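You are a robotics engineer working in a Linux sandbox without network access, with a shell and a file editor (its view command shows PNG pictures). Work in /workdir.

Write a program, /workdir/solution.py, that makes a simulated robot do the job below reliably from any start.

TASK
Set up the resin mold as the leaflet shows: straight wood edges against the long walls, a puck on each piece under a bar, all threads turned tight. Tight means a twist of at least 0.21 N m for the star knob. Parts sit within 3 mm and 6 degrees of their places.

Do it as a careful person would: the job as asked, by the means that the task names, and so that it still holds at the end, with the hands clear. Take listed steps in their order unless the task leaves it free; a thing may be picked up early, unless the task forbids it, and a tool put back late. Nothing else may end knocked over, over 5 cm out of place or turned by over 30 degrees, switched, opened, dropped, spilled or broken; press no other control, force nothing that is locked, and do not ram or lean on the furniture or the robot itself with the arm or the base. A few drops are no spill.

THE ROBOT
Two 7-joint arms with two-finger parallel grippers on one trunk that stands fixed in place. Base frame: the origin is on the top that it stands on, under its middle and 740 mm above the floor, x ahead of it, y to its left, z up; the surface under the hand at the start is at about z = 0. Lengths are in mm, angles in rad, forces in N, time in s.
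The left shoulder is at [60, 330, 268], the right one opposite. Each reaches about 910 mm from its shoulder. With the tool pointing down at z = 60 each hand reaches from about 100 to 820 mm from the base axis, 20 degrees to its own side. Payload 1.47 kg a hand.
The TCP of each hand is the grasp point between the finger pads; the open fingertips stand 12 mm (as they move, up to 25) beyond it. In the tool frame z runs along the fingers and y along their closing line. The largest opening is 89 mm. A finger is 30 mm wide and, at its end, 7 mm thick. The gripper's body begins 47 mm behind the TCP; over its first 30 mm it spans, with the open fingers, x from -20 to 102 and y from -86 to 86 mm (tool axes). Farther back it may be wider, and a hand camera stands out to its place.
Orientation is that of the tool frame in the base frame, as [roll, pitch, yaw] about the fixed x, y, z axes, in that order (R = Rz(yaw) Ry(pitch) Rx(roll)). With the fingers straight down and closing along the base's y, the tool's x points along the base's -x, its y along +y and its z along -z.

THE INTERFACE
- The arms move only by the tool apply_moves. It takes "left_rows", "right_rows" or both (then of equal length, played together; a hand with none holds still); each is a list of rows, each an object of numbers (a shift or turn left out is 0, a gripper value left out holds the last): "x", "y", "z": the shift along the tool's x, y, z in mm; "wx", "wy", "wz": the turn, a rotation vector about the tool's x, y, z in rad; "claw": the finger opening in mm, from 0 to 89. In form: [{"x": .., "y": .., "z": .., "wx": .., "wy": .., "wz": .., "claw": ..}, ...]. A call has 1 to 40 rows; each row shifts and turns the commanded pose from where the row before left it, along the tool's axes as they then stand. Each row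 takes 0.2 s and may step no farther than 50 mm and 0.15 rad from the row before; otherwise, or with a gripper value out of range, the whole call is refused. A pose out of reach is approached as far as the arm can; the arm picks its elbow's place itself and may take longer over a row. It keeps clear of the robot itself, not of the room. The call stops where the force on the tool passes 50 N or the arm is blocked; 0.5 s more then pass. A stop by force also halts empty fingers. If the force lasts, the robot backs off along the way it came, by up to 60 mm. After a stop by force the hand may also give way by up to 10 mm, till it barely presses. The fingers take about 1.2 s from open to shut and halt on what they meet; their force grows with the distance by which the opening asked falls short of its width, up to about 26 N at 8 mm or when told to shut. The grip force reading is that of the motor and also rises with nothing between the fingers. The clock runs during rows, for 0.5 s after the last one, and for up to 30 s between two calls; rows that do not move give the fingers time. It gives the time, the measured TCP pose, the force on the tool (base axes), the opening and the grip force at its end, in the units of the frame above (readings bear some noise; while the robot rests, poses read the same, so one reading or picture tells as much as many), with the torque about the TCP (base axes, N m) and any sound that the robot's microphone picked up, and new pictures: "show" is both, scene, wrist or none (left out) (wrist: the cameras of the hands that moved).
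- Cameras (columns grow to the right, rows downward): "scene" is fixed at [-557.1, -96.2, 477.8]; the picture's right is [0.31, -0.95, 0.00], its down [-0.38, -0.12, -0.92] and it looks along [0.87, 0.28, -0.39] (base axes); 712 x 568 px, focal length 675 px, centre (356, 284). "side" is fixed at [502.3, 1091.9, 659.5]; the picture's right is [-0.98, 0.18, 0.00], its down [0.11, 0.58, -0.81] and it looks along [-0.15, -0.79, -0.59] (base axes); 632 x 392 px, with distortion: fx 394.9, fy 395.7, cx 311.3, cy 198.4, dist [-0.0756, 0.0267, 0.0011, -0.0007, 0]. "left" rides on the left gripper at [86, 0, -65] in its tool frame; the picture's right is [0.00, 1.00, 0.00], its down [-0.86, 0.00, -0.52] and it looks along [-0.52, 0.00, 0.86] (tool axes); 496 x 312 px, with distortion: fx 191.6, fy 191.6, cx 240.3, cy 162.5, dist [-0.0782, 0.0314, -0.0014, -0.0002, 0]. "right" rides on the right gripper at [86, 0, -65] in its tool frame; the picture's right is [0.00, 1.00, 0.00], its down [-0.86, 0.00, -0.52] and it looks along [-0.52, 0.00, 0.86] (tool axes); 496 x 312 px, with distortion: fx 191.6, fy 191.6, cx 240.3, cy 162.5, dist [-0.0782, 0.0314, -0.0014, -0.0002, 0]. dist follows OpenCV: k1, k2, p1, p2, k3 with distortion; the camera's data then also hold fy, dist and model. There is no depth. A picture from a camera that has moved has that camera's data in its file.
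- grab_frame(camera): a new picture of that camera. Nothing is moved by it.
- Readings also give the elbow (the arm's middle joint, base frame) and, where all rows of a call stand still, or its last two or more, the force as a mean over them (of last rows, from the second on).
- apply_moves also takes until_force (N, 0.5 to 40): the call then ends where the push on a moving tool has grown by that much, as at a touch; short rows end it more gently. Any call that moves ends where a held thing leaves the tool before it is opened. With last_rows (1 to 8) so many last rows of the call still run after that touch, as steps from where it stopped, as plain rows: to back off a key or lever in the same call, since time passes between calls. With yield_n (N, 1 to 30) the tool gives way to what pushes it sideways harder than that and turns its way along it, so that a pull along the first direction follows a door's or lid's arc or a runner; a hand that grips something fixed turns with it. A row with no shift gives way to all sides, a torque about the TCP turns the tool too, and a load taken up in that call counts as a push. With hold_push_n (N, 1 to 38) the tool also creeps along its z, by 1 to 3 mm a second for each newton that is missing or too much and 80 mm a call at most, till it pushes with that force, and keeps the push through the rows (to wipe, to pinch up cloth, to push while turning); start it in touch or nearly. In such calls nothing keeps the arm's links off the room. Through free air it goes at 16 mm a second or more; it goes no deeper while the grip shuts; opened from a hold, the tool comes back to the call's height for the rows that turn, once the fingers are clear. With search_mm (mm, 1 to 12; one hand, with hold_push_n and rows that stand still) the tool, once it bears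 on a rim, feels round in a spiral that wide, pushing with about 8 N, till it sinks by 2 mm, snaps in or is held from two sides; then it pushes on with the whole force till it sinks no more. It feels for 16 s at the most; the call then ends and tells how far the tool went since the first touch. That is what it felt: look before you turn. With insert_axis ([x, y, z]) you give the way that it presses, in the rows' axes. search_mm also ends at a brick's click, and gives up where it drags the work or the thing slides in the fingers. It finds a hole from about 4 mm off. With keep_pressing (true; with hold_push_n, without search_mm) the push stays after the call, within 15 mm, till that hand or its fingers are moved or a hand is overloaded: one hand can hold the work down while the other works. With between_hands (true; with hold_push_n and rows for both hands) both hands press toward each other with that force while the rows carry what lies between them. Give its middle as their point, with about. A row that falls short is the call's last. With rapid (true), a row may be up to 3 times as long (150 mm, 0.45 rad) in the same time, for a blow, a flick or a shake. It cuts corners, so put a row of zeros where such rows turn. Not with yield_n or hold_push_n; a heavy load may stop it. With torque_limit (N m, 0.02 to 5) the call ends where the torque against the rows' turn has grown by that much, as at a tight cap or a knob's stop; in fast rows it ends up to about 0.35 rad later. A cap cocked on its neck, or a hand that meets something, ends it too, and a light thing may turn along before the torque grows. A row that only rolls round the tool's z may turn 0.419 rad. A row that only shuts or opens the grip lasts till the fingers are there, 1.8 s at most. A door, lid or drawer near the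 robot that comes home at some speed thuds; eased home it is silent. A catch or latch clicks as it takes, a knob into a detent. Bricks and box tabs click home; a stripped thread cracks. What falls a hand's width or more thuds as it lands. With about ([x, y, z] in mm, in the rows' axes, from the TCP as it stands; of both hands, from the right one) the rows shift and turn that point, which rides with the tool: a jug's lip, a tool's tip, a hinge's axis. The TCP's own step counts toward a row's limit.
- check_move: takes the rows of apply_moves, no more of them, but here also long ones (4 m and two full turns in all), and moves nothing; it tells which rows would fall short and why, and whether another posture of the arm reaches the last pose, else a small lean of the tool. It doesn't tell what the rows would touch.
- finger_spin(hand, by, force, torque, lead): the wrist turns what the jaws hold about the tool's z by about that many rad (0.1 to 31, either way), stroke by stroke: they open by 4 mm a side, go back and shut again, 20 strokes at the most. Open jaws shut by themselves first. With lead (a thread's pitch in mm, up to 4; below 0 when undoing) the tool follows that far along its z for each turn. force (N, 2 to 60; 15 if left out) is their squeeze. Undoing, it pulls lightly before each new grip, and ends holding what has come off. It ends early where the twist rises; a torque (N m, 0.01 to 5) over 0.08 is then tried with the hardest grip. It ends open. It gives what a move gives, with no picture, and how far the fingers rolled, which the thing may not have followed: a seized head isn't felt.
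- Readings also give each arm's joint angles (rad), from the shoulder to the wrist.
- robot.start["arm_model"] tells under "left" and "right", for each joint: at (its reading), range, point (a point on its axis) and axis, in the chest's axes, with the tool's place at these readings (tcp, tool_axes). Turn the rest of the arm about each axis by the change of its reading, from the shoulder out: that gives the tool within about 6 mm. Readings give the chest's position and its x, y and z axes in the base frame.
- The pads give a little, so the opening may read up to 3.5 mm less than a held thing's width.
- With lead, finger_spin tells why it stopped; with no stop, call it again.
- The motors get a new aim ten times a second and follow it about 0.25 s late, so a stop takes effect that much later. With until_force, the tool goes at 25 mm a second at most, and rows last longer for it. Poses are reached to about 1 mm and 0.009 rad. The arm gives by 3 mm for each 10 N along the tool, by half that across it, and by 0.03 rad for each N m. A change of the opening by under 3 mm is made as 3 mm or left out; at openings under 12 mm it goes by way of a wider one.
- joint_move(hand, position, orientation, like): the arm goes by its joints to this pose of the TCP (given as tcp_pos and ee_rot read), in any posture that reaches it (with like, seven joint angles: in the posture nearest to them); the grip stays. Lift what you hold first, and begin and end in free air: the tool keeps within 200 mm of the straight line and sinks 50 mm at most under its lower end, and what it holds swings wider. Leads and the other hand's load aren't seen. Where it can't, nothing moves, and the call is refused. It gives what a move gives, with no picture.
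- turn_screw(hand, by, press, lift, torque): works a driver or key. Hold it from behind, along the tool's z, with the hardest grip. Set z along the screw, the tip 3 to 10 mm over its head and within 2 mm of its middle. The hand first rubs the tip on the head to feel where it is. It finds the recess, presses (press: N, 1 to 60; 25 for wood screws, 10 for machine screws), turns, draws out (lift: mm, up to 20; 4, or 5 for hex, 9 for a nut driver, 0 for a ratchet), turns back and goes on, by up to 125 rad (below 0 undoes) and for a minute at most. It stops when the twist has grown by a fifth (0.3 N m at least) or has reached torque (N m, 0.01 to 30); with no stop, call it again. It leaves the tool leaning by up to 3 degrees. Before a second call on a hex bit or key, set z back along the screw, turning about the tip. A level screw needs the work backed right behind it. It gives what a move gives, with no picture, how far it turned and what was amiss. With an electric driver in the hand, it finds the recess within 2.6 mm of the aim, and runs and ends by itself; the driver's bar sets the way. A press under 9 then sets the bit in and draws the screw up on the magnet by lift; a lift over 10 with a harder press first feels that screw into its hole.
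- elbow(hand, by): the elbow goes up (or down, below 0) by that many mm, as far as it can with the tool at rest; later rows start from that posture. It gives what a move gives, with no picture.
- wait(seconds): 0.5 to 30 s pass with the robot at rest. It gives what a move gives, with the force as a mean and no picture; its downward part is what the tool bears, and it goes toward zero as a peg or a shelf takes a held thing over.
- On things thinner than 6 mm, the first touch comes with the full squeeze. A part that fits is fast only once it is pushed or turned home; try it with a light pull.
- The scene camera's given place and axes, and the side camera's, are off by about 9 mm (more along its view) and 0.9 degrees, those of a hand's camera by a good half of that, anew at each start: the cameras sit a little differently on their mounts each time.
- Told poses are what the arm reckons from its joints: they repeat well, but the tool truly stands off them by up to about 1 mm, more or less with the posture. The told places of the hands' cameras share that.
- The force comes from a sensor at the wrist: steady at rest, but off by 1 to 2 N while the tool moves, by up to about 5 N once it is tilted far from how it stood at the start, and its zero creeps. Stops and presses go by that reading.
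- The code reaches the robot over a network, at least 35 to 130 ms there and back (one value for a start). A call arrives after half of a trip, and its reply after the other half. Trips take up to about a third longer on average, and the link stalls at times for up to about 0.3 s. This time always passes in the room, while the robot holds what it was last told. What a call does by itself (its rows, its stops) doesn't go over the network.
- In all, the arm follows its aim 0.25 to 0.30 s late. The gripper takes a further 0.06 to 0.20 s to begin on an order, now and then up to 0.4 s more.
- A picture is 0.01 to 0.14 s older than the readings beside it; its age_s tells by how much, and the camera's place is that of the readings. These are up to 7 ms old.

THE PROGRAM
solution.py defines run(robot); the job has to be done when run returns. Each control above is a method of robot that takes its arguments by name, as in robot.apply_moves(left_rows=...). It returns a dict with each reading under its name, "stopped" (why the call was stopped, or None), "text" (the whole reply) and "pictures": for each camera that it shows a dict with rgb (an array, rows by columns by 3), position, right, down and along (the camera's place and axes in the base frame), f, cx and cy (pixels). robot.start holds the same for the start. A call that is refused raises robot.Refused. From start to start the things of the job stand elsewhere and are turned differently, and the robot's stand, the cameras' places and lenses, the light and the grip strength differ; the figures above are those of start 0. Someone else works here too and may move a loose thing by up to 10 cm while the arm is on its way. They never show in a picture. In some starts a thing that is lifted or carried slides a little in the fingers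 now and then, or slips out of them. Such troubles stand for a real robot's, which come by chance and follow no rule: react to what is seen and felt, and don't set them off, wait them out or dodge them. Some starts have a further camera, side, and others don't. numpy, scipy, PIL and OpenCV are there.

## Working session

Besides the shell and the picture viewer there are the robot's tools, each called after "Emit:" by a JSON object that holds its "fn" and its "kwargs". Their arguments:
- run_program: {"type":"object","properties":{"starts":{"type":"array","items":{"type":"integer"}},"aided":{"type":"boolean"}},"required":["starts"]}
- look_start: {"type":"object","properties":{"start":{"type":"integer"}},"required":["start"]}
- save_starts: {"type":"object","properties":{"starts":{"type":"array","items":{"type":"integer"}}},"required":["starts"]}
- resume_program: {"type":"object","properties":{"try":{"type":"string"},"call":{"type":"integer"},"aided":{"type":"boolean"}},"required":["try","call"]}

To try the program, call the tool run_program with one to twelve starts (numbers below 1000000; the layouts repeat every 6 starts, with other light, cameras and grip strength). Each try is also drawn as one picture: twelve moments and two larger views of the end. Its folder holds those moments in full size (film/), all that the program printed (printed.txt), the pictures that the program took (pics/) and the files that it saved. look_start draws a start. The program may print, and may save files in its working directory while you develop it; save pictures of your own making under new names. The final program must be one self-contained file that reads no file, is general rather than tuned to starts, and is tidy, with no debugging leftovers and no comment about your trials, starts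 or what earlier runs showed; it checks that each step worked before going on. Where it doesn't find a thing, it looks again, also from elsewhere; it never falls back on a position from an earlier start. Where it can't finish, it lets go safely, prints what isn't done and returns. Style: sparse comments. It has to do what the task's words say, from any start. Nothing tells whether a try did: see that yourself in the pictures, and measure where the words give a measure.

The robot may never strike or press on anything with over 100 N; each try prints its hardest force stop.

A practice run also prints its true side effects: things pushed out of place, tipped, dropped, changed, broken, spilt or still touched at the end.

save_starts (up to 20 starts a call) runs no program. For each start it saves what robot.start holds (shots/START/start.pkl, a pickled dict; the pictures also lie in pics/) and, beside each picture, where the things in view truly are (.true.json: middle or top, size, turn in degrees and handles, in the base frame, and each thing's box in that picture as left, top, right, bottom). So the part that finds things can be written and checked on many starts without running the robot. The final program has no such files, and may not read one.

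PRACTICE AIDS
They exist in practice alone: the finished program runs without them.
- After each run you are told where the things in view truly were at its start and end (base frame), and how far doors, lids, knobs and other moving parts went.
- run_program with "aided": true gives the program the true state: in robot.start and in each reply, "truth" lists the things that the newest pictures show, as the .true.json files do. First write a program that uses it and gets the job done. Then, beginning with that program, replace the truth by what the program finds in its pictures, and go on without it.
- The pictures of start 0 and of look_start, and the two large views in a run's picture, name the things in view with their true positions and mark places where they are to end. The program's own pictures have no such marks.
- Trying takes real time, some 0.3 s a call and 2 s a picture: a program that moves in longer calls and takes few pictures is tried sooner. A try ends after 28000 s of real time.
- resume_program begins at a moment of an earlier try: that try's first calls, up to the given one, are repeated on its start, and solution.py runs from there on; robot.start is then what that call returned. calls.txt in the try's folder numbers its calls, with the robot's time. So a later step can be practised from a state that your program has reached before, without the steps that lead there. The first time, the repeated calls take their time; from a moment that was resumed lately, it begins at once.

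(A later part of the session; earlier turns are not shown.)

```bash
cd /workdir; cat src/m6_job.py
```

```text
# ---------------------------------------------------------------- grasps

THREAD = 6.5  # way of a knob from where its thread takes to its seat, in as many turns
TORQUES = (0.5, 0.5, 0.45, 0.4, 0.35)  # N m at the wrist; less is asked of fingers that slip over the lobes
WOOD_GAP = 18.0  # room for a finger between a wall and a piece of wood
PUSH_GAP = 18.0  # from a part to the middle of the shut fingers, as they come down beside it
ENTRY = {LONG: STUD_TOP, CROSS: 55, WALNUT: 55, MAPLE: 55, PUCK: 55, BAR: STUD_TOP, KNOB: STUD_TOP}

# Per kind: offset of the best grip, heights of the fingertips above its underside, greatest tilt for fitting it.
GRIPS = {LONG: (0, (18, 27), 0.3), CROSS: (0, (18, 27), 0.3), WALNUT: (10, (11,), 0.3), MAPLE: (-10, (11,), 0.3),
         PUCK: (0, (3.5, 2), 0.6), BAR: (0, (2,), 0.3), KNOB: (0, (6,), 0)}


class Grasp:
    """A tool pose in a part's frame, with the sides of the part that are up when it is taken and when it is left."""

    def __init__(self, tips, width, play, cost, fits=False, up=Z, then=Z):
        self.pose = tips @ at(z=-reach_of_tips(width))
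        self.width, self.opening = width, width + 2 * play
        self.cost, self.fits, self.up, self.then = cost, fits, up, then


def plain_grasps(kind):
    middle, lows, most_tilt = GRIPS[kind]
    offsets = np.array([0, -0.125, 0.125, -0.25, 0.25, -0.45, 0.45]) * kind.half[0] * (1 if kind.ways else 2.3)
    if kind in WOOD:
        offsets = np.r_[offsets[:3], np.array([-34, -20, 20, 34]) - middle]
    flips = (0, np.pi) if kind.ways == 1 else (0,)
    tilts = (0, 0.26, 0.52, 0.75, -0.35, -0.52)
    for offset, flip, tilt, low, play in itertools.product(offsets, flips, tilts, lows, (6, 3)):
        y = kind.points[abs(kind.points[:, 0] - middle - offset) < 15, 1]
        tips = (middle + offset, (y.max() + y.min()) / 2, low + 15 * np.sin(abs(tilt)))
        if kind.ways or tips[2] - offset * np.tan(tilt) < kind.height - 3.5:
            cost = 4 * abs(offset) / kind.half[0] + 4 * abs(tilt) + (low != lows[0]) + (6 - play) / 3
            fits = 0 <= tilt <= most_tilt and abs(offset) <= 0.26 * kind.half[0]
            yield Grasp(tool_pose(tips, flip, tilt), np.ptp(y) + 2 * (kind is KNOB), play, cost, fits)


def quarter_turns(kind):
    """The sides that are up before and after each turn that rights a part. From side or back it goes on end first."""
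    lying = [Y, -Y] * bool(kind.ways) + [-Z] * (not kind.reversible)
    pairs = []
    for pair in [(X, Z), (-X, Z), *itertools.product(lying, (X, -X))]:
        if not any(np.allclose(pair @ T[:3, :3], other) for other in pairs for T in kind.turns(True)):
            pairs.append(pair)
    return pairs


def toppled_grasp(kind, up, toward, then, lean, flip, shift, low):
    """A grasp that leans from one side of a part toward another; None unless it holds and clears the table."""
    y, z = flip * np.cross(up, toward), -up * np.cos(lean) - toward * np.sin(lean)
    tips = kind.centre + shift * kind.half[0] * X + (18 - 2 * low) * z
    if up[0] and then[0]:
        tips = tips + up * max(0, kind.half[0] - 30)
    for side in (up, then):
        tips = tips + side * max(0, ((kind.skin - tips) @ side).min() + low + 15 * norm(np.cross(side, z)))
    T = frame(np.c_[np.cross(y, z), y, z], tips)
    P = apply(inv(T), kind.skin)
    P = P[(abs(P[:, 0]) < 15) & (P[:, 2] < 0)]
    pads = [P[s * P[:, 1] > (s * P[:, 1]).max() - 0.5] for s in (1, -1)] if len(P) else []
    depth = min((-pad[abs(pad[:, 0]) < 10, 2].min(initial=0) for pad in pads), default=0)
    if depth < 3.5:
        return None
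    cost = 4 * abs(shift) + 3 * abs(lean - np.pi / 4 * (1 - up @ then)) + 12 / depth + (low - 2) / 5
    T = T @ at(y=(P[:, 1].max() + P[:, 1].min()) / 2)
    grasp = Grasp(T, np.ptp(P[:, 1]) + 2 * (kind is KNOB), 9 - low / 2, cost, False, up, then)
    balls = hand_balls(grasp.opening)
    C, r = apply(grasp.pose, balls[:, :3]), balls[:, 3]
    floor = min((C @ side - r).min() - (kind.skin @ side).min() for side in (up, then))
    return grasp if floor > 0.5 and (kind.distance(C) - r)[r > 9].min() > 5 else None


def grasps(kind):
    """The plain grasps, and those that turn a toppled part by a quarter or carry it as it lies."""
    found = list(plain_grasps(kind))
    shifts = (0, -0.3, 0.3, -0.6, 0.6) if kind.ways else (0, -0.4, 0.4)
    for (up, toward), *options in itertools.product(quarter_turns(kind), (1, -1), shifts, (2, 7)):
        found += [toppled_grasp(kind, up, toward, toward, lean, *options) for lean in np.radians([15, 30, 45, 60, 75])]
        found += [toppled_grasp(kind, up, toward, up, lean, *options) for lean in (0, 0.35)]
    return sorted(filter(None, found), key=lambda g: g.cost)


def detour(up):
    """The cost of the turns that are still needed with that side up."""
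    return 0 if up[2] > 0 else 15 if up[0] else 30


def pushes(part, heading):
    """Costs and tool poses in a part's frame that set the shut fingers behind it, to push it that way."""
    kind = part.kind
    P = apply(at(yaw=-heading) @ part.pose, kind.skin)
    (behind, _, bottom), (_, _, top) = P.min(0), P.max(0)
    steady = np.ptp(P[:, 0]) > 0.45 * (top - bottom) and not (kind.foot and upright(part.pose))
    for aside, flip, tilt in itertools.product((0, -6, 6, -11, 11), (1, -1), (0, 0.3, 0.52, -0.35, -0.52)):
        tips = behind - PUSH_GAP, P[:, 1].mean() + aside, max(bottom, 0) + 3 + 15 * np.sin(abs(tilt))
        T = at(yaw=heading) @ tool_pose(tips, flip * np.pi / 2, tilt) @ at(z=-reach_of_tips(0))
        if steady and tips[2] < top - 4:
            yield 4 * abs(tilt) + abs(aside) / 5, inv(part.pose) @ T


def clearing(kind, pose, T):
    """How far a hand at T rises to carry a part in that pose clear of the rest, or to get clear of the part."""
    bottom, top = kind.span(pose)
    return max(HOVER - bottom, top + 45 - T[2, 3])


def finishing_grips(kind):
    """Costs and tool poses about a knob on its stud, or about a piece of wood together with its wall."""
    if kind is KNOB:
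        return [(0, turn @ tool_pose((0, 0, 9 + reach_of_tips(31)), 0)) for turn in kind.turns()]
    return [(4 * tilt, tool_pose((GRIPS[kind][0], -LONG.half[1], 17 + 15 * np.sin(tilt)), flip, tilt)
             @ at(z=-reach_of_tips(OPEN))) for flip in (0, np.pi) for tilt in (0, 0.26)]


def sweep(q):
    """The postures of a wrist that turns a knob."""
    return [np.r_[q[:6], turn] for turn in np.linspace(-2.5, 2.5, 6)]


class Stop:
    """Where a hand takes or leaves a part: the part's pose and the arm's postures from above it down to it."""

    def __init__(self, cost, pose, track, thing):
        self.cost, self.pose, self.track, self.thing = cost, pose, track, thing


def cheapest(stops):
    return min(filter(None, stops), key=lambda s: s.cost, default=None)


# ---------------------------------------------------------------- the job

class Job:
    def __init__(self, robot):
        self.robot = robot
        self.arms = [Arm(robot, name) for name in ("left", "right")]
        self.world = World([arm.chain.shoulder for arm in self.arms])
        for arm, other in zip(self.arms, self.arms[::-1]):
            arm.world, arm.other = self.world, other
        self.active = self.arms[0]
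        self.views = []
        self.ways_in = {}
        self.way_back = None
        self.grasps = {kind: grasps(kind) for kind in GRIPS}

    # Getting about

    def parking(self, arm, postures, later=()):
        """Where the other arm may wait while this one goes through the postures, the best place first."""
        other = arm.other
        way = np.concatenate([np.linspace(a, b, 5) for a, b in zip([arm.q, *postures, *later], [*postures, *later])])
        Q = np.r_[other.q[None], other.parks()]
        moving = np.arange(len(Q)) > 0
        outside = np.maximum(0, -self.world.lookup(self.world.inset, other.chain.frames(Q)[3], -200))
        needed, now = arm.apart(np.array(postures), Q), arm.apart(arm.q[None], Q)
        cost = (crowding(arm.apart(way, Q) / 3) + 2 * crowding(needed) + outside / 100
                + 0.3 * norm(Q - other.q) + (crowding(other.gap(Q, True)) + 1 + other.dread(Q)) * moving)
        return [Q[i] for i in np.argsort(cost) if needed[i] > 17 and (now[i] > 25 or not i)]

    def go(self, arm, postures, later=(), retreat=True):
        """Brings the arm to the first posture, with room for the rest and, if it can be had, for the later ones."""
        other, goal = arm.other, postures[0]
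        for park in self.parking(arm, postures, later)[:4]:
            was, other.q = other.q, park
            possible = arm.route(goal)
            other.q = was
            if possible and ((park == was).all() or other.route(park)):
                other.travel(park)
                self.active = arm
                return arm.travel(goal)
        for park in self.parking(other, [other.q])[1:2] if retreat else ():
            arm.travel(park)
            return self.go(arm, postures, later, False)
        arm.shunned.append(goal)
        raise Trouble(f"the {arm.name} arm finds no free way")

    def visit(self, options, parking=True):
        """Brings a hand to the cheapest of the (cost, arm, pose) options that it can reach."""
        least, best = np.inf, None
        for cost, arm, T in sorted(options, key=lambda o: o[0]):
            if cost > least - 0.5:
                break
            strain, track = arm.station([T], not parking) if arm.hand_gap(T, arm.opening) > 25 else (np.inf, None)
            if cost + strain < least and arm.gap(track, True, not parking)[0] > 20:
                cost += strain + (arm.intrusion(track) if parking else 0)
                least, best = (cost, (arm, track[0])) if cost < least else (least, best)
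        if best is None:
            raise Trouble("there is no free pose to look from")
        arm, goal = best
        if parking:
            self.go(arm, [goal])
        else:
            arm.travel(goal)
        return arm

    # Looking

    def look_at(self, point, distance=280, arms=None, heading=None, unlike=()):
        options, point = [], lifted(point[:2], 10)
        seen = np.array([unit(point - view.pose[:3, 3]) for view in unlike]).reshape(-1, 3)
        for arm, yaw, tilt, far in itertools.product(
                arms or self.arms, np.arange(12) * np.pi / 6, (0.5, 0.25, 0, -0.25), (1, 1.3)):
            R = tool_pose((0, 0, 0), yaw, tilt)
            camera = R @ CAMERA
            T = frame(R[:3, :3], point - camera[:3, 3] - far * distance * camera[:3, 2])
            aside = 0 if heading is None else 3 * (1 - np.cos(yaw - heading))
            alike = 10 * np.exp(10 * (seen @ camera[:3, 2] - 1)).sum()
            options.append((4 * (0.5 - tilt) + 4 * (far - 1) + aside + alike + (arm is not self.active), arm, T))
        return self.visit(options).look()

    def look_around(self, headings, spot):
        """Pictures from above everything, over table that has been seen."""
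        for yaw, arm in itertools.product(headings, self.arms):
            self.world.map_table(self.views)
            side = np.sign(arm.chain.shoulder[1])
            places = grid((200, -80), (500, 400), 40).reshape(-1, 2)
            try:
                self.visit([(norm(p - spot) / 40, arm, tool_pose((p[0], side * p[1], 330), -side * yaw))
                            for p in places], parking=False)
            except Trouble:
                continue
            self.views.append(arm.look())

    def survey(self):
        world = self.world
        for arm in self.arms:
            self.views.append(View(self.robot.start["pictures"][arm.name], arm))
            arm.claw(OPEN)
            if arm.pose[2, 3] < 325:
                arm.glide(raised(arm.pose, 330 - arm.pose[2, 3]))
        for spot in ((320, 160), (440, 80), (240, 280)):
            self.look_around(np.radians([150, 60, -30, -120]), spot)
            found = detect(self.views, BASE, ((-100, -900), (1000, 900)), lambda P: P[..., 2] < 0)
            if found and found[0][0] > 1.2:
                world.base = calibrate(self.views, found[0][1], self.arms)
                world.leaflet = find_leaflet(self.views, world.base)
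                if world.leaflet is not None:
                    break
        else:
            raise Trouble("the base or the leaflet was not found")
        if world.base[:2, 1] @ world.leaflet[:2, 1] < 0:
            world.base = world.base @ at(yaw=np.pi)
        self.update_parts()
        for arm in self.arms:
            for k, distance in enumerate((215, 260, 215, 260)):
                heading = yaw_of(world.base) + k * np.pi / 2
                try:
                    self.views.append(self.look_at(world.base[:3, 3], distance, [arm], heading))
                except Trouble:
                    continue
        world.base = calibrate(self.views, world.base, self.arms)
        self.take_stock()
        world.map_fixtures()
        self.views = []

    def update_parts(self):
        """Keeps the parts that are certain, and seeks the others in the pictures at hand."""
        world = self.world
        world.parts = [p for p in world.parts if p.sure]
        world.map_table(self.views)
        inside = world.cells[world.inset > 0]
        hints = []
        for kind, slots in STEPS:
            missing = len(slots) - sum(p.kind is kind for p in world.parts)
            for score, T in detect(self.views, kind, (inside.min(0), inside.max(0)), world.taken) if missing else ():
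                if missing and score > 0.9 and world.taken(apply(T, lifted(kind.inside, 1))).mean() < 0.15:
                    world.parts.append(self.settle(kind, T))
                    missing -= 1
                elif missing:
                    hints.append(T[:2, 3])
        world.map_clutter(self.views)
        return hints

    def settle(self, kind, T):
        """A detection refined in its best pictures."""
        def quality(view):
            return view.closeness(T[:2, 3]) * np.prod(shares(view, kind, T))

        views = sorted(self.views, key=quality)[-3:]
        T = right_way_round(views, kind, T)
        return Part(kind, slide_pose(views, kind, T, (3, 2, 2))[0], quality(views[-1]) > 0.4)

    def take_stock(self):
        """Looks until every part has been seen from close by. Those not found are entered below the table."""
        world, tried = self.world, []
        for _ in range(30):
            hints = self.update_parts()
            missing = [kind for kind, slots in STEPS for _ in slots[sum(p.kind is kind for p in world.parts):]]
            doubtful = [p.pose[:2, 3] for p in world.parts if not p.sure]
            spots = doubtful + (hints + world.lookouts(world.base[:2, 3]) if missing else [])
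            spots = [s for s in spots if all(norm(s - t) > 110 for t in tried)]
            if not spots:
                break
            group = [s for s in doubtful if norm(s - spots[0]) < 200]
            tried.append((spots[0] + np.mean(group + spots[:1], 0)) / 2)
            try:
                self.views.append(self.look_at(tried[-1]))
< truncated lines 300-561 >
...(view, view.pose, pose) for pose in (T, *poses)]

            sigma = [slack, slack, 0.5, 0.001, 0.001, 0.01 * slack] + [0.4, 0.4, 0.005] * len(walls)
            return (base, *robust_fit(model, len(sigma), [BASE] + [p.kind for p in walls], sigma, reaches, "top"))

        fits = [fit(world.base, 1, (6, 3, 2))] + [fit(T, 8, (12, 8, 4, 2)) for T in guesses]
        base, x, spread, count = max(fits, key=lambda f: f[3])
        log("base", between(world.base, base @ twist(x[:6])), count, spread[:2], *[f[3] for f in fits[:len(guesses) * 9]])
        if count < 40 or spread[:2].max() > 0.93:
            return False
        world.move_base(base @ at(x[0], x[1], 0, x[5]))
        for wall, (dx, dy, turn) in zip(walls, x[6:].reshape(-1, 3)):
            wall.pose = world.base @ wall.slot @ at(dx, dy, 0, turn)
        return True

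    def place_of(self, kind, slot):
        """Where a slot is now; cross walls and wood go by the long walls."""
        T = self.world.base @ slot
        if kind not in (CROSS, *WOOD):
            return T
        ends = [apply(p.pose @ inv(p.slot), np.array([slot[0, 3], p.slot[1, 3], 0]))
                for p in self.world.parts if p.kind is LONG]
        left, right = sorted(apply(inv(self.world.base), np.array(ends)).tolist(), key=lambda p: -p[1])
        x, y, _ = np.add(left, right) / 2
        return self.world.base @ at(x, y, 0, (right[0] - left[0]) / 136) @ at(-slot[0, 3]) @ slot

    def set_down(self, arm, grasp, stop):
        """Sets the held part down where the stop says, off the mold's slots."""
        part = arm.held
        self.go(arm, stop.track)
        self.measure_held(arm, arm.look())
        T = stop.pose @ inv(arm.in_hand)
        with arm.at_risk(stop.track[0]):
            if not arm.reaches(raised(T, 12), T):
                raise Trouble(f"the {arm.name} hand does not get down with the {part.kind.name}")
            arm.move(raised(T, 16), size=5, until_force=6)
            if self.lower(arm, T) > 25:
                raise Trouble(f"something is in the way of the {part.kind.name}")
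        part.pose, arm.held = stop.pose, None
        arm.claw(grasp.opening)
        self.confirm(part, self.step_back(arm, part))

    def fit(self, arm, grasp, stop):
        """Lowers the held part into its slot; where it does not go in, feels round for the place."""
        part, slot = arm.held, stop.thing
        kind, offset = part.kind, inv(self.world.base @ slot) @ stop.pose
        entry, screwing = ENTRY[kind] - stop.pose[2, 3], kind is KNOB
        postures = [*stop.track, *(sweep(stop.track[-1]) if screwing else ())]
        self.go(arm, postures)
        matches = []
        for attempt, nudge in enumerate([(0, 0), (0, 0), *circle(1.2, 6), *circle(2.2, 8)]):
            view = arm.look()
            matches.append(self.measure_held(arm, view))
            if attempt > 1 and kind.ways and matches[-1] < 0.6 * matches[1]:
                raise Trouble(f"the {kind.name} has turned in the fingers")
            if not self.measure_mold(view) and not attempt:
                self.find_mold(arm)
                self.go(arm, postures)
            goal = self.place_of(kind, slot) @ offset
            T = goal @ at(*nudge) @ inv(arm.in_hand)
            log("off", between(raised(T, arm.pose[2, 3] - T[2, 3]), arm.pose))
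            with arm.at_risk(stop.track[0]):
                if not attempt and not arm.reaches(raised(T, entry + 12), T):
                    raise Trouble(f"the {arm.name} hand does not get down with the {kind.name}")
            arm.move(raised(T, entry + 12), raised(T, entry + 4), size=(5, 2), until_force=6)
            if attempt:
                if self.lower(arm, raised(T, THREAD * screwing)) < (3.5 if screwing else 10):
                    break
                arm.glide(raised(arm.aim, T[2, 3] + entry + 12 - arm.aim[2, 3]), size=8)
        else:
            raise Trouble(f"the {kind.name} did not go in")
        part.pose, part.slot, arm.held = goal, slot, None
        if screwing:
            self.tighten(arm)
        else:
            arm.claw(grasp.width + 5)
        self.inspect(arm, part, kind not in WOOD)

    def step_back(self, arm, part):
        """Rises from a part that was let go, and looks at it."""
        arm.glide(raised(arm.aim, 10), raised(arm.aim, clearing(part.kind, part.pose, arm.aim)), size=(5, 25))
        return arm.look()

    def inspect(self, arm, part, finished):
        """Measures whether a part that was let go on the mold sits where it should."""
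        kind, view = part.kind, self.step_back(arm, part)
        self.measure_mold(view)
        place, turns = self.place_of(kind, part.slot), bool(kind.ways)
        guess = place if finished else part.pose
        T = fit_pose([view], kind, guess, [2, 2, 0, 0, 0, 0.03 * turns], (6, 3, 2))[0]
        high = between(guess, fit_pose([view], kind, guess, [1, 1, 3, 0, 0.03, 0.03 * turns], (6, 3, 2), "all")[0])
        off = between(place, T)
        log("free z", high)
        log("left at", off, 0, np.array(shares(view, kind, T)))
        part.sure = kind is KNOB or shares(view, kind, T)[1] > 0.75
        if not part.sure:
            raise Trouble(f"the {kind.name} is not where it was left")
        # Studs and grooves set the place of the rest, provided that they are down.
        aside = norm(off[:2]) if kind is PUCK else off[1] if kind in WOOD else 0
        error = max(aside, high[2] + abs(high[4]) * kind.half[0] / 2 - 1.5) - 0.4 * part.misfits
        part.done = finished and error < 1.8
        part.pose = place if part.done else T
        if finished and not part.done:
            part.misfits += 1
            log("misfit", error)
            if kind not in (KNOB, *WOOD):
                part.slot = None

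    def lower(self, arm, T):
        """Goes down as long as a light push gets it further; tells how far above T it ends."""
        for force in (5, 8, 10):
            drop = arm.aim[2, 3] - T[2, 3]
            marks = [max(drop - 8, 6), 6, -6] if drop > 6 else [-6]
            arm.move(*[raised(arm.aim, h - drop) for h in marks], size=(1.2, 4, 1.5)[-len(marks):], until_force=force)
            left = arm.pose[2, 3] - T[2, 3]
            log("left", left)
            if left < 2 or left > drop - 0.6 or (left < 10 and force > 5):
                break
        return left

    def finish(self, part):
        """Presses a piece of wood against its wall, or takes hold of a knob again to tighten it."""
        kind, mold = part.kind, [p for p in self.world.parts if p.slot is not None]
        place = self.place_of(kind, part.slot)
        options = [(cost + (arm is not self.active), arm, grip, self.stop(arm, kind, grip, place, OPEN, part, mold))
                   for arm in self.arms for cost, grip in finishing_grips(kind)]
        options = [(cost + stop.cost, arm, grip, stop) for cost, arm, grip, stop in options if stop]
        if not options:
            raise Trouble(f"no hand gets to the {kind.name} on the mold")
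        arm, grip, stop = min(options, key=lambda o: o[0])[1:]
        postures = [*stop.track, *(sweep(stop.track[-1]) if kind is KNOB else ())]
        self.go(arm, postures)
        arm.claw(OPEN if kind in WOOD else 45)
        if not self.measure_mold(arm.look()):
            self.find_mold(arm)
            self.go(arm, postures)
        place = self.place_of(kind, part.slot)
        T = place @ grip
        with arm.at_risk(stop.track[0]):
            if kind is KNOB:
                self.retighten(arm, T)
            else:
                part.sure = False
                self.pinch(arm, T, between(place, part.pose)[1] * place[:3, 1], kind)
        self.inspect(arm, part, True)

    def pinch(self, arm, T, gap, kind):
        """Sets one finger behind a piece of wood and one outside its wall, and shuts the gap between the two."""
        span = 2 * kind.half[1] + 2 * LONG.half[1]
        start = at(*unit(gap) * max(0, norm(gap) + 3 - (OPEN - span) / 2)) @ T
        arm.glide(raised(start, 55))
        arm.glide(start, size=4, until_force=6)
        arm.move(T, size=2, until_force=10)
        arm.claw(0)
        log("pinch", arm.opening - span)
        if not -4.5 < arm.opening - span < 1:
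            raise Trouble(f"the {kind.name} does not lie against its wall")
        arm.claw(span + 6)

    def retighten(self, arm, T):
        arm.glide(raised(T, 30))
        arm.glide(T, size=4, until_force=6)
        arm.read(arm.call("finger_spin", hand=arm.name, by=-2, lead=-1.0))
        arm.claw(0)
        self.tighten(arm)

    def tighten(self, arm):
        """Runs the knob down in long strokes of the wrist, then turns it tight."""
        step, way = np.pi / 8, arm.chain.sign[6]
        for _ in range(int(2.5 * THREAD)):
            count = int((2.5 - way * arm.q[6]) / step)
            if count > 0 and arm.rows([{"wz": step}] * count, torque_limit=0.1)["stopped"]:
                break
            count = int((2.5 + way * arm.q[6]) / step) // 2 * 2
            arm.rows([{"claw": 40.0}, {"z": count / 16}] + [{"wz": -step}] * count + [{"claw": 0.0}, {}])
            log("stroke", arm.pose[:3, 3], arm.q[6], arm.opening)
        for torque in TORQUES:
            reply = arm.read(arm.call("finger_spin", hand=arm.name, by=12, torque=torque, lead=1.0))
            log("spin", arm.pose[:3, 3], reply["stopped"], reply.get("fingers rolled"))
            if "torque asked" in str(reply["stopped"]):
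                return
        raise Trouble("the star knob did not get tight")

    def advance(self, kind, slots):
        """Moves one part of the kind onward; those that lie astray come first."""
        parts = [p for p in self.world.parts if p.kind is kind and not p.done]
        for part in parts:
            if not part.sure:
                self.retrieve(part, slots)
            if part.slot is not None:
                return self.finish(part)
        astray = [p for p in parts if p.pose[2, 3] > 5 or not upright(p.pose)]
        groups = [group for group in (astray, [p for p in parts if p not in astray]) if group]
        for group in groups:
            self.ways_in = {}
            plan = self.direct_plan(kind, group, slots)
            if not plan and any(self.ways_in.values()):
                plan = self.fetch_plan(kind, group, slots)
            if plan:
                arm, grasp, take, leave = plan[1:]
                log(kind.name, arm.name, take.pose[:2, 3].round(), "->", leave.pose[:2, 3].round(), "slot" if leave.thing is not None else "spot", round(grasp.cost, 1), round(take.cost, 1), round(leave.cost, 1), take.track[-1], leave.track[-1], *[grasp.up, grasp.then, grasp.pose[:3, 2], grasp.pose[:3, 3]] * (not grasp.fits))
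                self.take(arm, grasp, take, leave.track[[0, -1]])
                return (self.set_down if leave.thing is None else self.fit)(arm, grasp, leave)
        plan = any(self.ways_in.values()) and self.push_plan(kind, parts, slots)
        if plan:
            log("push plan", plan[0], plan[1].name, plan[3].pose[:2, 3], plan[4][:2], plan[3].track[-1])
            return self.push(*plan[1:])
        for arm in self.arms:
            arm.shunned.clear()
        for part in parts:
            part.sure = False
        raise Trouble(f"no hand can bring a {kind.name} to its place")

    def retrieve(self, part, slots):
        """Seeks a part all over the table. Wood that lies in its compartment is left there."""
        self.seek(part, 30)
        if not part.sure:
            raise Trouble(f"a {part.kind.name} was not found")
        for slot in slots if part.kind in WOOD else ():
            off = between(self.place_of(part.kind, slot), part.pose)
            if (abs(off - [0, 11, 0, 0, 0, 0]) < [5, 14, 5, 0.2, 0.1, 0.15]).all():
                part.slot = slot

    def find_mold(self, arm=None):
        """Seeks the mold about its last place. For an arm that is about to work on it, a new place is trouble."""
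        world, was = self.world, self.world.base
        view = self.look_at(was[:3, 3], 330, arm and [arm])
        found = detect([view], BASE, (was[:2, 3] - 290, was[:2, 3] + 290), lambda P: P[..., 2] < 0, "solid")
        self.measure_mold(view, [was] + [T @ at(yaw=np.pi * (T[:2, 0] @ was[:2, 0] < 0)) for _, T in found[:1]])
        if arm and norm(between(was, world.base) * [1, 1, 1, 0, 0, 100]) > 4:
            raise Trouble("the base was moved")

    def recover(self, kind):
        """Puts back what is held, lifts the hand clear, and checks on the mold and on other parts near the hand."""
        arm = self.active
        if arm.held:
            arm.rise()
            self.set_down(arm, *self.way_back)
        near = arm.pose[:2, 3]
        arm.claw(min(OPEN, arm.opening + 5))
        arm.rise()
        arm.claw(OPEN)
        self.find_mold()
        view = self.look_at(near)
        neighbours = [p for p in self.world.parts if p.sure and p.slot is None and norm(p.pose[:2, 3] - near) < 220]
        for part in neighbours:
            seen, matching = shares(view, part.kind, part.pose)
            part.sure = seen < 0.5 or matching > 0.7
        for part in neighbours:
            if not part.sure and part.kind is not kind:
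                self.seek(part, 1)

    def open_slots(self, slots):
        return [s for s in slots if not any(p.slot is s and p.done for p in self.world.parts)]

    def work(self):
        troubled = False
        for kind, slots in STEPS:
            for arm in self.arms:
                arm.shunned.clear()
            for _ in range(4 * len(slots) + 8):
                if not self.open_slots(slots):
                    break
                try:
                    if troubled:
                        self.recover(kind)
                    troubled = False
                    log("@")
                    self.advance(kind, self.open_slots(slots))
                except FAULTS as trouble:
                    log("trouble", trouble)
                    print(f"Trying again: {trouble}")
                    troubled = True
            if self.open_slots(slots):
                raise Trouble(f"a {kind.name} could not be fitted")

    def let_go(self):
        """Sets down what is still held, right where it is, and takes the hand clear."""
        arm = self.active
        if arm.held:
            arm.move(raised(arm.aim, -arm.held.kind.span(arm.aim @ arm.in_hand)[0] - 5), size=4, until_force=5)
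            arm.held = None
        arm.claw(min(OPEN, arm.opening + 5))
        arm.rise()


def run(robot):
    job = Job(robot)
    try:
        job.survey()
        job.work()
    except FAULTS as trouble:
        print(f"Stopped: {trouble}")
    try:
        job.let_go()
    except Trouble as trouble:
        print(f"The hand may not be clear: {trouble}")
    missing = [f"{len(job.open_slots(slots))} x {kind.name}" for kind, slots in STEPS if job.open_slots(slots)]
    print("Not done: " + ", ".join(missing) if missing else "The mold is set up.")
```

```bash
cd /workdir; sed -n 295,565p src/m6_job.py
```

```text
                break
            group = [s for s in doubtful if norm(s - spots[0]) < 200]
            tried.append((spots[0] + np.mean(group + spots[:1], 0)) / 2)
            try:
                self.views.append(self.look_at(tried[-1]))
            except Trouble:
                continue
        for part in world.parts:
            part.sure = True
        world.parts += [Part(kind, raised(world.base, -500), False) for kind in missing]

    def seek(self, part, effort):
        """Finds a part anew, however it lies: about its last place first, then further off."""
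        world, kind, tried = self.world, part.kind, []
        part.slot, last = None, apply(part.pose, kind.centre)[:2]
        for spot in [last, *world.lookouts(last)]:
            if len(tried) == effort or any(norm(spot - t) < 150 for t in tried):
                continue
            tried.append(spot)
            views = []
            for _ in range(7):
                try:
                    views.append(self.look_at(spot, 225 + kind.half[0] / 2, unlike=views))
                except Trouble:
                    continue
                ballots = world.ballots(views[-4:], part, spot)
                places = densest(world.traces(ballots, spot), kind.half[0] + 10)
                log("traces", kind.name, spot, len(places))
                if len(places) > 5:
                    spot = places[:, :2].mean(0)
                elif len(views) > (len(tried) == 1):
                    break
                if len(places) > 5 and len(views) > 2:
                    T = any_pose(ballots, kind, places, upright(part.pose), lambda S: -7 < world.clearance(part, S) < 5)
                    votes = votes_for(ballots, kind, T)
                    log("found", kind.name, apply(T, kind.centre), T[2, :3], yaw_of(T), votes)
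                    if votes[0] > max(0.4, 0.68 * votes.sum()) and world.clearance(part, T) > -7:
                        part.pose, part.sure = right_way_round(views, kind, T), True
                        return

    # Planning

    def stop(self, arm, kind, grip, pose, opening, thing, skip, extra=()):
        """Plans the way down to a grip on a part at the pose; extra tool poses must be reached afterwards."""
        T, balls = pose @ grip, hand_balls(opening)
        if (norm(T[:2, 3] - arm.chain.shoulder[:2]) > 950 or (apply(T, balls[:, :3])[:, 2] < balls[:, 3]).any()
                or not len(arm.chain.postures(T, 40))):
            return None
        rise = clearing(kind, pose, T)
        gap = min(arm.hand_gap(above(T, h), opening, skip) for h in np.r_[0, 10, np.linspace(20, rise, 5)])
        if gap < 1 or arm.hand_gap(raised(T, rise), OPEN, skip) < 3:
            return None
        cost, track = arm.station([raised(T, rise), T, *extra])
        if cost < np.inf:
            cost += max(0, 5 - gap) / 2 + arm.intrusion(track[::2])
        return Stop(cost, pose, track, thing) if cost < np.inf else None

    def take_stop(self, arm, grasp, parts):
        stops = []
        for part in parts:
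            poses = part.pose @ np.array(part.kind.turns(True))
            level = poses[:, 2, :3] @ grasp.up
            stops += [self.stop(arm, part.kind, grasp.pose, pose, grasp.opening, part, (part,))
                      for pose in poses[level > max(0.6, level.max() - 0.05)]]
        return cheapest(stops)

    def leave_stop(self, arm, grasp, kind, slots, skip):
        """The best way to one of the slots; remembered until something moves."""
        if (arm, grasp) not in self.ways_in:
            self.ways_in[arm, grasp] = cheapest(
                self.stop(arm, kind, grasp.pose, self.world.base @ slot @ at(y=WOOD_GAP * (kind in WOOD)) @ turn,
                          grasp.width + 5, slot, skip) for slot in slots for turn in kind.turns())
        return self.ways_in[arm, grasp]

    def direct_plan(self, kind, parts, slots):
        """The cheapest way for one hand to take one of the parts straight to one of the slots."""
        best = None
        for grasp, arm in itertools.product(self.grasps[kind], self.arms):
            if best and grasp.cost > best[0] - 4:
                break
            leave = grasp.fits and self.leave_stop(arm, grasp, kind, slots, parts)
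            take = leave and self.take_stop(arm, grasp, parts)
            if take:
                cost = grasp.cost + take.cost + leave.cost + (arm is not self.active)
                if not best or cost < best[0]:
                    best = cost, arm, grasp, take, leave
        return best

    def onward_cost(self, part, pose, slots):
        """What the next move toward a slot would cost with the part in that pose; infinite where there is none."""
        was, part.pose = part.pose, pose
        if upright(pose):
            cost = (self.direct_plan(part.kind, [part], slots) or [np.inf])[0]
        else:
            turning = [g for g in self.grasps[part.kind] if not g.up @ g.then]
            cost = min((take[0] for take in itertools.islice(self.takes(turning, [part]), 3)), default=np.inf)
        part.pose = was
        return cost

    def takes(self, grasps, parts):
        for grasp, arm, part in itertools.product(grasps, self.arms, parts):
            stop = self.take_stop(arm, grasp, [part])
            if stop:
                yield grasp.cost + stop.cost, arm, grasp, stop

    def free_spots(self, part, rest):
        """Poses on bare table with room for the hand all round, the handiest first."""
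        world, size = self.world, np.ptp(apply(rest, part.kind.skin), axis=0)
        cells = world.cells[::3, ::3][(world.inset[::3, ::3] > 50) & (world.cells[::3, ::3, 0] > 60)]
        reach = np.array([norm(cells - s[:2]) for s in world.shoulders])
        cost = ((norm(cells - part.pose[:2, 3]) + norm(cells - world.base[:2, 3])) / 400
                + np.maximum(0, abs(reach - 470) - 170).sum(0) / 150)
        room = np.minimum(world.distance(lifted(world.cells, 5), (part,)), world.inset)
        spots = []
        for yaw in np.arange(0, 2 * np.pi, np.pi / 6) if part.kind.ways else [0]:
            outline = lifted(rim(rectangle(*size[:2]), 12)[0], 0) @ rz(yaw).T
            least = world.lookup(room, lifted(cells, 0)[:, None] + outline, 0).min(1)
            cramped = np.maximum(0, max(60, size[2] * 0.6) - least) / 30
            total = cost + cramped + 0.3 * (1 - np.cos(yaw - yaw_of(part.pose)))
            spots += [(c, at(*p, 0, yaw)) for c, p in zip(total[least > 28], cells[least > 28])]
        return [T for _, T in sorted(spots, key=lambda s: s[0])]

    def fetch_plan(self, kind, parts, slots):
        """A way to move or turn one of the parts onto a spot from which it can go on."""
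        spots, tries, best = {}, Counter(), None
        takes = sorted(self.takes(self.grasps[kind], parts), key=lambda t: t[0] + detour(t[2].then))
        for cost, arm, grasp, take in takes:
            part, rest, tested = take.thing, kind.rest(grasp.then), []
            key, cost = (part, *grasp.then), cost + detour(grasp.then)
            tries[key] += 1
            if key not in spots:
                spots[key] = self.free_spots(part, rest)
            for spot in spots[key][:600] if tries[key] <= max(4, 12 / len(parts)) else ():
                if len(tested) == 4 or (best and cost > best[0] - 9.5):
                    break
                if any(norm(between(spot, T) * [1, 1, 1, 0, 0, 60]) < 70 for T in tested):
                    continue
                leave = cheapest(self.stop(arm, kind, grasp.pose, spot @ turn @ rest, grasp.opening, None, (part,))
                                 for turn in kind.turns())
                if leave:
                    tested.append(spot)
                    total = cost + leave.cost + self.onward_cost(part, leave.pose, slots)
                    if total < (best[0] if best else np.inf):
                        best = total, arm, grasp, take, leave
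        return best

    def push_plan(self, kind, parts, slots):
        """A way to push one of the parts along the table to where a hand has room to take it."""
        world, hand_gap, shifts = self.world, self.active.hand_gap, []
        turns = np.linspace(0, 2 * np.pi, 4 if kind.ways else 16, endpoint=False)
        for part, turn, length in itertools.product(parts, turns, (30, 60, 90)):
            heading = yaw_of(part.pose) + turn
            shift = length * rz(heading)[:, 0]
            P = apply(part.pose, kind.skin[:400]) + np.linspace(0, 1, 9)[:, None, None] * shift
            room = np.minimum(world.distance(P, (part,)), world.lookup(world.inset, P, 0)).min(1)
            if room.min() > min(room[0], 6) - 4:
                futile = sum(norm(p - part.pose[:3, 3]) < 15 and way @ unit(shift) > 0.85 for p, way in part.pushed)
                gain = min(room[-1], 30) + min(world.body_distance(P[-1]).min(), 90) / 2 - 40 * futile
                shifts.append((gain, part, heading, shift))
        plans = []
        for gain, part, heading, shift in sorted(shifts, key=lambda s: -s[0]):
            options, stroke = [], shift + (PUSH_GAP - 10) * unit(shift)
            for (cost, grip), arm in itertools.product(pushes(part, heading), self.arms):
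                way = [at(*stroke * t) @ part.pose @ grip for t in (0, 0.25, 0.5, 0.75, 1)]
                if min(hand_gap(T, 0, (part,)) for T in way) > 2:
                    stop = self.stop(arm, kind, grip, part.pose, 0, part, (part,), [way[-1], raised(way[-1], HOVER)])
                    options += [(cost + stop.cost - gain / 5, arm, grip, stop, stroke)] if stop else []
            if options:
                plans.append(min(options, key=lambda o: o[0]))
                if self.onward_cost(part, at(*shift) @ part.pose, slots) < np.inf:
                    return plans[-1]
            if len(plans) == 6:
                break
        return min(plans, key=lambda o: o[0], default=None)

    # Handling

    def confirm(self, part, view):
        """Measures a loose part anew; anything unexpected is trouble."""
        kind = part.kind
        T, count = slide_pose([view], kind, part.pose, (8, 4, 2, 2))
        part.sure = shares(view, kind, T)[1] > 0.7 and count >= 10
        if not part.sure:
            raise Trouble(f"the {kind.name} is not where it was")
        part.pose = T
        return T

    def approach(self, arm, grip, opening, stop, later=()):
        """Brings the hand close over a loose part, with the opening given; returns the grip's pose on the part."""
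        part = stop.thing
        turn = inv(part.pose) @ stop.pose
        self.go(arm, stop.track, later)
        if arm.opening < OPEN - 4:
            arm.claw(OPEN)
        view = arm.look()
        with arm.at_risk(stop.track[0]):
            T = self.confirm(part, view) @ turn @ grip
        if right_way_round([view], part.kind, part.pose) is not part.pose:
            part.pose = part.pose @ at(yaw=np.pi)
            raise Trouble(f"the {part.kind.name} lies the other way round")
        arm.claw(opening)
        with arm.at_risk(stop.track[0]):
            if not arm.reaches(above(T, 50), T):
                raise Trouble(f"the {arm.name} hand does not get down to the {part.kind.name}")
            arm.glide(above(T, 50), above(T, 36))
        return T

    def take(self, arm, grasp, stop, later):
        part = stop.thing
        turn = inv(part.pose) @ stop.pose
        self.approach(arm, grasp.pose, grasp.opening, stop, later)
        T = self.confirm(part, arm.look()) @ turn @ grasp.pose
        with arm.at_risk(stop.track[0]):
            if arm.hand_gap(T, grasp.opening, (part,)) < 0:
                raise Trouble(f"there is no room for the fingers beside the {part.kind.name}")
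            part.sure = False
            arm.glide(above(T, 28), T, size=4, until_force=6)
            arm.claw(0)
            if not -4.5 < arm.opening - grasp.width < 2.5:
                raise Trouble(f"the {part.kind.name} was not gripped")
        part.pose, part.sure = part.pose @ turn, True
        arm.held, arm.in_hand, arm.grip = part, inv(grasp.pose), arm.opening
        self.way_back = grasp, Stop(0, part.pose, stop.track, None)
        arm.glide(raised(T, 10), raised(T, clearing(part.kind, part.pose, T)), size=(5, 25))

    def push(self, arm, grip, stop, stroke):
        part = stop.thing
        T = self.approach(arm, grip, 0, stop)
        part.sure = False
        part.pushed.append((part.pose[:3, 3], unit(stroke)))
        with arm.at_risk(stop.track[0]):
            arm.glide(T, size=4, until_force=6)
            part.pose = at(*stroke) @ part.pose
            arm.glide(at(*stroke) @ T, size=4, until_force=10)
            arm.glide(at(*-8 * unit(stroke)) @ arm.aim)
            arm.rise()
            arm.claw(OPEN)

    def measure_held(self, arm, view):
        """Corrects the held part's pose in the hand: slightly, unless the picture shows that it slid.

        Returns the count of matching points.
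        """
        kind, expected = arm.held.kind, view.tool @ arm.in_hand
        turns = np.r_[1, 1, 1, np.full(3, bool(kind.ways))]
        axes = expected if abs(arm.in_hand[1, 2]) < 0.7 else expected @ frame(kind.rest(Y)[:3, :3], kind.centre)
        firm, loose = turns * [0.5, 0.4, 0.3, 0.002, 0.002, 0.004], turns * [3, 0.5, 3, 0.004, 0.05, 0.008]
        T, count = fit_pose([view], kind, expected, firm, (3, 2, 2), "all", axes)
        slid, more = fit_pose([view], kind, expected, loose, (12, 6, 3, 2), "all", axes)
        log("held", between(expected, T), count, between(expected, slid), more)
        moved = more > 1.3 * count + 3 and (kind.ways or norm(between(expected, slid)) > 2)
        arm.in_hand = inv(view.tool) @ (slid if moved else T)
        return max(count, more)

    def measure_mold(self, view, guesses=()):
        """Refits the base and what sits loosely on its studs, also from guesses at a new place.

        Tells whether the picture bears the result out.
        """
        world = self.world
        walls = [p for p in world.parts if p.kind in (LONG, BAR) and p.slot is not None]

        def fit(base, slack, reaches):
            def model(y):
                T = base @ twist(y[:6])
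                poses = [T @ p.slot @ at(dx, dy, 0, turn) for p, (dx, dy, turn) in zip(walls, y[6:].reshape(-1, 3))]
                return [(view, view.pose, pose) for pose in (T, *poses)]

            sigma = [slack, slack, 0.5, 0.001, 0.001, 0.01 * slack] + [0.4, 0.4, 0.005] * len(walls)
            return (base, *robust_fit(model, len(sigma), [BASE] + [p.kind for p in walls], sigma, reaches, "top"))
```

```bash
cd /workdir; cat src/m1_geo.py; cat tools/chk.py
```

```text
"""Sets up the resin mold: walls, wood, pucks, bars and star knobs. Lengths in mm."""
import itertools
from collections import Counter
from contextlib import contextmanager
from functools import reduce

import cv2
import numpy as np
from scipy import ndimage
from scipy.sparse.csgraph import dijkstra
from scipy.spatial.transform import Rotation as Rot


class Trouble(Exception):
    """A step did not work out and may be tried again."""


FAULTS = (Trouble, ValueError, IndexError, cv2.error)  # the fits can fail on an odd picture


def log(*a):
    pass


# ---------------------------------------------------------------- geometry

X, Y, Z = np.eye(3)


def norm(v):
    return np.sqrt(np.einsum("...i,...i", v, v))


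def unit(v):
    return v / np.maximum(norm(v), 1e-9)[..., None]


def rz(a):
    c, s, o = np.cos(a), np.sin(a), np.zeros_like(a, float)
    return np.stack([c, -s, o, s, c, o, o, o, o + 1], -1).reshape(np.shape(a) + (3, 3))


def ry(a):
    c, s, o = np.cos(a), np.sin(a), np.zeros_like(a, float)
    return np.stack([c, o, s, o, o + 1, o, -s, o, c], -1).reshape(np.shape(a) + (3, 3))


def frame(R, p=(0, 0, 0)):
    T = np.eye(4)
    T[:3, :3], T[:3, 3] = R, p
    return T


def at(x=0.0, y=0.0, z=0.0, yaw=0.0):
    return frame(rz(yaw), (x, y, z))


def raised(T, by):
    return at(z=by) @ T


def above(T, by):
    """A tool pose drawn upward, square to its fingers' closing line."""
    return at(*by * unit(Z - T[2, 1] * T[:3, 1])) @ T


def twist(v):
    return frame(Rot.from_rotvec(v[3:]).as_matrix(), v[:3])


def inv(T):
    return frame(T[:3, :3].T, -T[:3, :3].T @ T[:3, 3])


def apply(T, P):
    return P @ T[:3, :3].T + T[:3, 3]


def between(A, B):
    D = inv(A) @ B
    return np.r_[D[:3, 3], Rot.from_matrix(D[:3, :3]).as_rotvec()]


def yaw_of(T):
    return np.arctan2(T[1, 0], T[0, 0])


def upright(T):
    return T[2, 2] > 0.7


def lifted(P, z):
    return np.concatenate([P, np.full(P.shape[:-1] + (1,), float(z))], -1)


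def beyond(*excess):
    """Signed distance from a solid, given how far points lie outside it in each direction."""
    return np.sqrt(sum(np.maximum(d, 0) ** 2 for d in excess)) + np.minimum(reduce(np.maximum, excess), 0)


def box_distance(P, half, height):
    return beyond(abs(P[..., 0]) - half[0], abs(P[..., 1]) - half[1], abs(P[..., 2] - height / 2) - height / 2)


def post_distance(P, x, y, radius, top):
    return beyond(np.sqrt((P[..., 0] - x) ** 2 + (P[..., 1] - y) ** 2) - radius, P[..., 2] - top)


def ball_gaps(C, r, D, s):
    """Clearance of each ball (C, r) from the balls (D, s), for many postures."""
    square = norm(C)[:, None] ** 2 + norm(D)[..., None] ** 2 - 2 * D @ C.swapaxes(1, 2)
    return (np.sqrt(abs(square)) - s[:, None]).min(1) - r


def densest(P, radius):
    """The points about the place where they lie thickest."""
    near = norm(P[::1 + len(P) // 200, None] - P) < radius
    return P[near[near.sum(1).argmax()]] if len(P) else P


def grid(low, high, cell):
    return np.stack(np.meshgrid(*[np.arange(a, b, cell) for a, b in zip(low, high)], indexing="ij"), -1)


def rectangle(length, width):
    return np.array([[-1, -1], [1, -1], [1, 1], [-1, 1]]) * [length / 2, width / 2]


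def circle(radius, count=24):
    a = np.linspace(0, 2 * np.pi, count, endpoint=False)
    return radius * np.c_[np.cos(a), np.sin(a)]


def rim(polygon, step):
    """Points along a counterclockwise polygon and their outward normals."""
    points, normals = [], []
    for a, b in zip(polygon, np.roll(polygon, -1, 0)):
        count = max(1, int(norm(b - a) / step))
        for t in (np.arange(count) + 1) / (count + 1):
            points.append(a + t * (b - a))
            normals.append(unit(b - a)[::-1] * [1, -1])
    return np.array(points), np.array(normals)


def subdivided(points, step):
    runs = [np.linspace(a, b, 1 + int(norm(b - a) / step), endpoint=False) for a, b in zip(points, points[1:])]
    return np.vstack([*runs, points[-1]])


def surface(outline, sections):
    """Points all over a solid, and their outward normals scaled by the area that each stands for.

    Each section scales the outline in x and y and lifts it to a height.
    """
    size = np.r_[abs(outline).max(0), 1]
    step = np.clip(size[0] / 20, 2.5, 5)
    ring = lifted(subdivided(np.r_[outline, outline[:1]], step), 1)
    mesh = subdivided(np.array(sections) * size, 0.8 * step)[:, None] / size * ring
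    a, b, c, d = mesh[:-1, :-1], mesh[:-1, 1:], mesh[1:, 1:], mesh[1:, :-1]
    points, facets = (a + b + c + d).reshape(-1, 3) / 4, np.cross(c - a, d - b).reshape(-1, 3) / 2
    order = np.random.default_rng(0).permutation(np.nonzero(norm(facets) > 0.01)[0])
    return points[order], facets[order]


# ---------------------------------------------------------------- the kit

class Kind:
    def __init__(self, name, colour, outline, height, ways, holes=(), bore=3.6, foot=0, bevel=0.0):
        self.name, self.colour, self.outline, self.height, self.bevel = name, colour, outline, height, bevel
        self.ways = ways  # orientations that look alike; 0 for round parts
        self.foot = foot  # height at which the outline begins
        self.half = abs(outline).max(0)
        self.points, self.normals = rim(outline, 2 if self.half[1] < 30 else 3)
        self.bores = np.array([p + (x, 0) for x in holes for p in circle(bore, 16)]).reshape(-1, 2)
        self.bore_normals = np.tile(-circle(1, 16), (len(holes), 1))
        cells = grid(0.8 - self.half, self.half, 1.5 if self.half[1] < 30 else 10).reshape(-1, 2)
        depth, turned = (np.array([cv2.pointPolygonTest(np.float32(outline), p, True) for p in (s * cells).tolist()])
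                         for s in (1, -1))
        self.inside = cells[depth > 2]
        self.notches = cells[(depth < -1) & (turned > 1.5)]
        self.centre = height / 2 * Z
        hub = [(0.55, 0, 0), (0.55, 0.55, 0), (0.55, 0.55, foot)] if foot else [(1, 0, 0)]
        self.skin, self.facets = surface(outline, hub + [(1, 1, foot), (1, 1, height), (1, 0, height)])
        self.reversible = not foot and np.allclose(*[np.sort(s * outline[:, 0] + 1e3 * outline[:, 1]) for s in (1, -1)])
        sides = [Z, X, Y] if ways else [Z, X]
        # The sides that can be up when it rests.
        self.sides = sides if self.reversible else sides + ([-Z, unit(1.15 * X + Z)] if foot else [-Z, -X, -Y])

    def turns(self, flips=False):
        """The turns that leave the part looking the same; on request also those that turn it over."""
        count = self.ways or 12
        turns = [at(yaw=2 * np.pi * i / count) for i in range(count)]
        return turns + [T @ frame(ry(np.pi), 2 * self.centre) for T in turns if flips and self.reversible]

    def rest(self, up):
        """The pose in which the part rests over the origin with that side up."""
        ahead = unit(Z - up[2] * up) if up[0] else X
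        R = np.array([ahead, np.cross(up, ahead), up])
        return frame(R, -R @ self.centre - ((self.skin - self.centre) @ up).min() * Z)

    def span(self, T):
        """How low and how high the part reaches in that pose."""
        extent = abs(T[2, :3]) @ np.r_[self.half, self.height / 2]
        return apply(T, self.centre)[2] + np.array([-extent, extent])

    def distance(self, P):
        if self.ways:
            return box_distance(P, self.half, self.height)
        return beyond(norm(P[..., :2]) - self.half[0], abs(P[..., 2] - self.height / 2) - self.height / 2)


def grooved_wall():
    notches = [[(x + 6.5, 10), (x + 6.5, 5), (x - 6.5, 5), (x - 6.5, 10)] for x in (112, 0, -112)]
    return np.array([(-128, -10), (128, -10), (128, 10), *sum(notches, []), (-128, 10)], float)


def live_edge(widths):
    x = np.r_[-49, np.arange(-45, 46, 5), 49]
    y = np.r_[widths[0], widths, widths[-1]] - 20.5
    return np.array([(-49, -20.5), (49, -20.5), *zip(x[::-1], y[::-1])])


BASE = Kind("base", "white", rectangle(280, 180), 14.5, 2)
LONG = Kind("long wall", "blue", grooved_wall(), 40, 1, (-56, 56))
CROSS = Kind("cross wall", "blue", rectangle(124, 12), 40, 2)
WALNUT = Kind("walnut piece", "brown", live_edge([31.4, 30.4, 30.3, 31, 31.8, 32.2, 32.3, 32.7, 34, 36.6,
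                                                  39.2, 40.4, 40.5, 39.9, 39.2, 39, 39, 38.1, 36.5]), 24, 1)
MAPLE = Kind("maple piece", "tan", live_edge([32.8, 34, 36, 38.5, 40.4, 40.8, 40.5, 39.6, 39.2, 39.2,
                                              38.8, 37.4, 35.5, 33, 31.4, 30.6, 31.2, 31.8, 32.4]), 24, 1)
PUCK = Kind("puck", "red", circle(12.5), 16, 0, bevel=0.45)
BAR = Kind("clamp bar", "white", rectangle(168, 24), 10, 2, (-68, 68))
KNOB = Kind("star knob", "black", circle(14.6), 20, 0, (0,), bore=3.0, foot=8)
WOOD = (WALNUT, MAPLE)

STUDS = [(x, y) for x in (-56, 56) for y in (-68, 68)]
STUD_TOP = 79

# The leaflet's steps: each kind and its places on the base, whose +y points to the leaflet.
STEPS = [
    (LONG, [at(0, 68, 15, np.pi), at(0, -68, 15)]),
    (CROSS, [at(x, 0, 15, np.pi / 2) for x in (0, -112, 112)]),
    (WALNUT, [at(x, -37.5, 15) for x in (-56, 56)]),
    (MAPLE, [at(x, 37.5, 15, np.pi) for x in (-56, 56)]),
    (PUCK, [at(x, y, 39) for x in (-56, 56) for y in (-40, 40)]),
    (BAR, [at(x, 0, 55, np.pi / 2) for x in (-56, 56)]),
    (KNOB, [at(x, y, 65) for x, y in STUDS]),
]
"""stdin lines: start | base x y yaw | L x y yaw ... ; letters L C W M P B. Prints worst offset (mm) and turn (deg) per kind."""
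import sys,re,numpy as np
S={'L':[(0,68,180),(0,-68,0)],'C':[(x,0,0) for x in(0,-112,112)],'W':[(x,-37.5,0) for x in(-56,56)],'M':[(x,37.5,180) for x in(-56,56)],'P':[(x,y,0) for x in(-56,56) for y in(-40,40)],'B':[(x,0,0) for x in(-56,56)]}
for l in sys.stdin:
    t=l.split()
    if not t: continue
    bx,by,ba=map(float,t[1:4]); items=[]; 
    for k,body in re.findall(r'([LCWMPB])([-\d\s.]+)',' '.join(t[4:])):
        v=list(map(float,body.split())); n=2 if k=='P' else 3
        items+=[(k,*v[i:i+n],0)[:4] for i in range(0,len(v),n)]
    res=[]
    for a in (ba,ba+180):
        c,s=np.cos(np.radians(a)),np.sin(np.radians(a)); out={}; used=set()
        for k,x,y,yaw in items:
            u,v=c*(x-bx)+s*(y-by),-s*(x-bx)+c*(y-by); sl=min(S[k],key=lambda q:np.hypot(q[0]-u,q[1]-v)); used.add((k,sl))
            m=180 if k in 'CB' else 360; d=0 if k=='P' else abs((yaw-a-sl[2]+m/2)%m-m/2)
            out[k]=np.maximum(out.get(k,0),[np.hypot(sl[0]-u,sl[1]-v),d])
        res.append((max(o[0] for o in out.values()),a,len(used),out))
    w,a,n,out=min(res,key=lambda r:r[0]); print(t[0],'slots',n,'frame',a,' '.join(f'{k} {o[0]:.1f}/{o[1]:.0f}' for k,o in out.items()))
```

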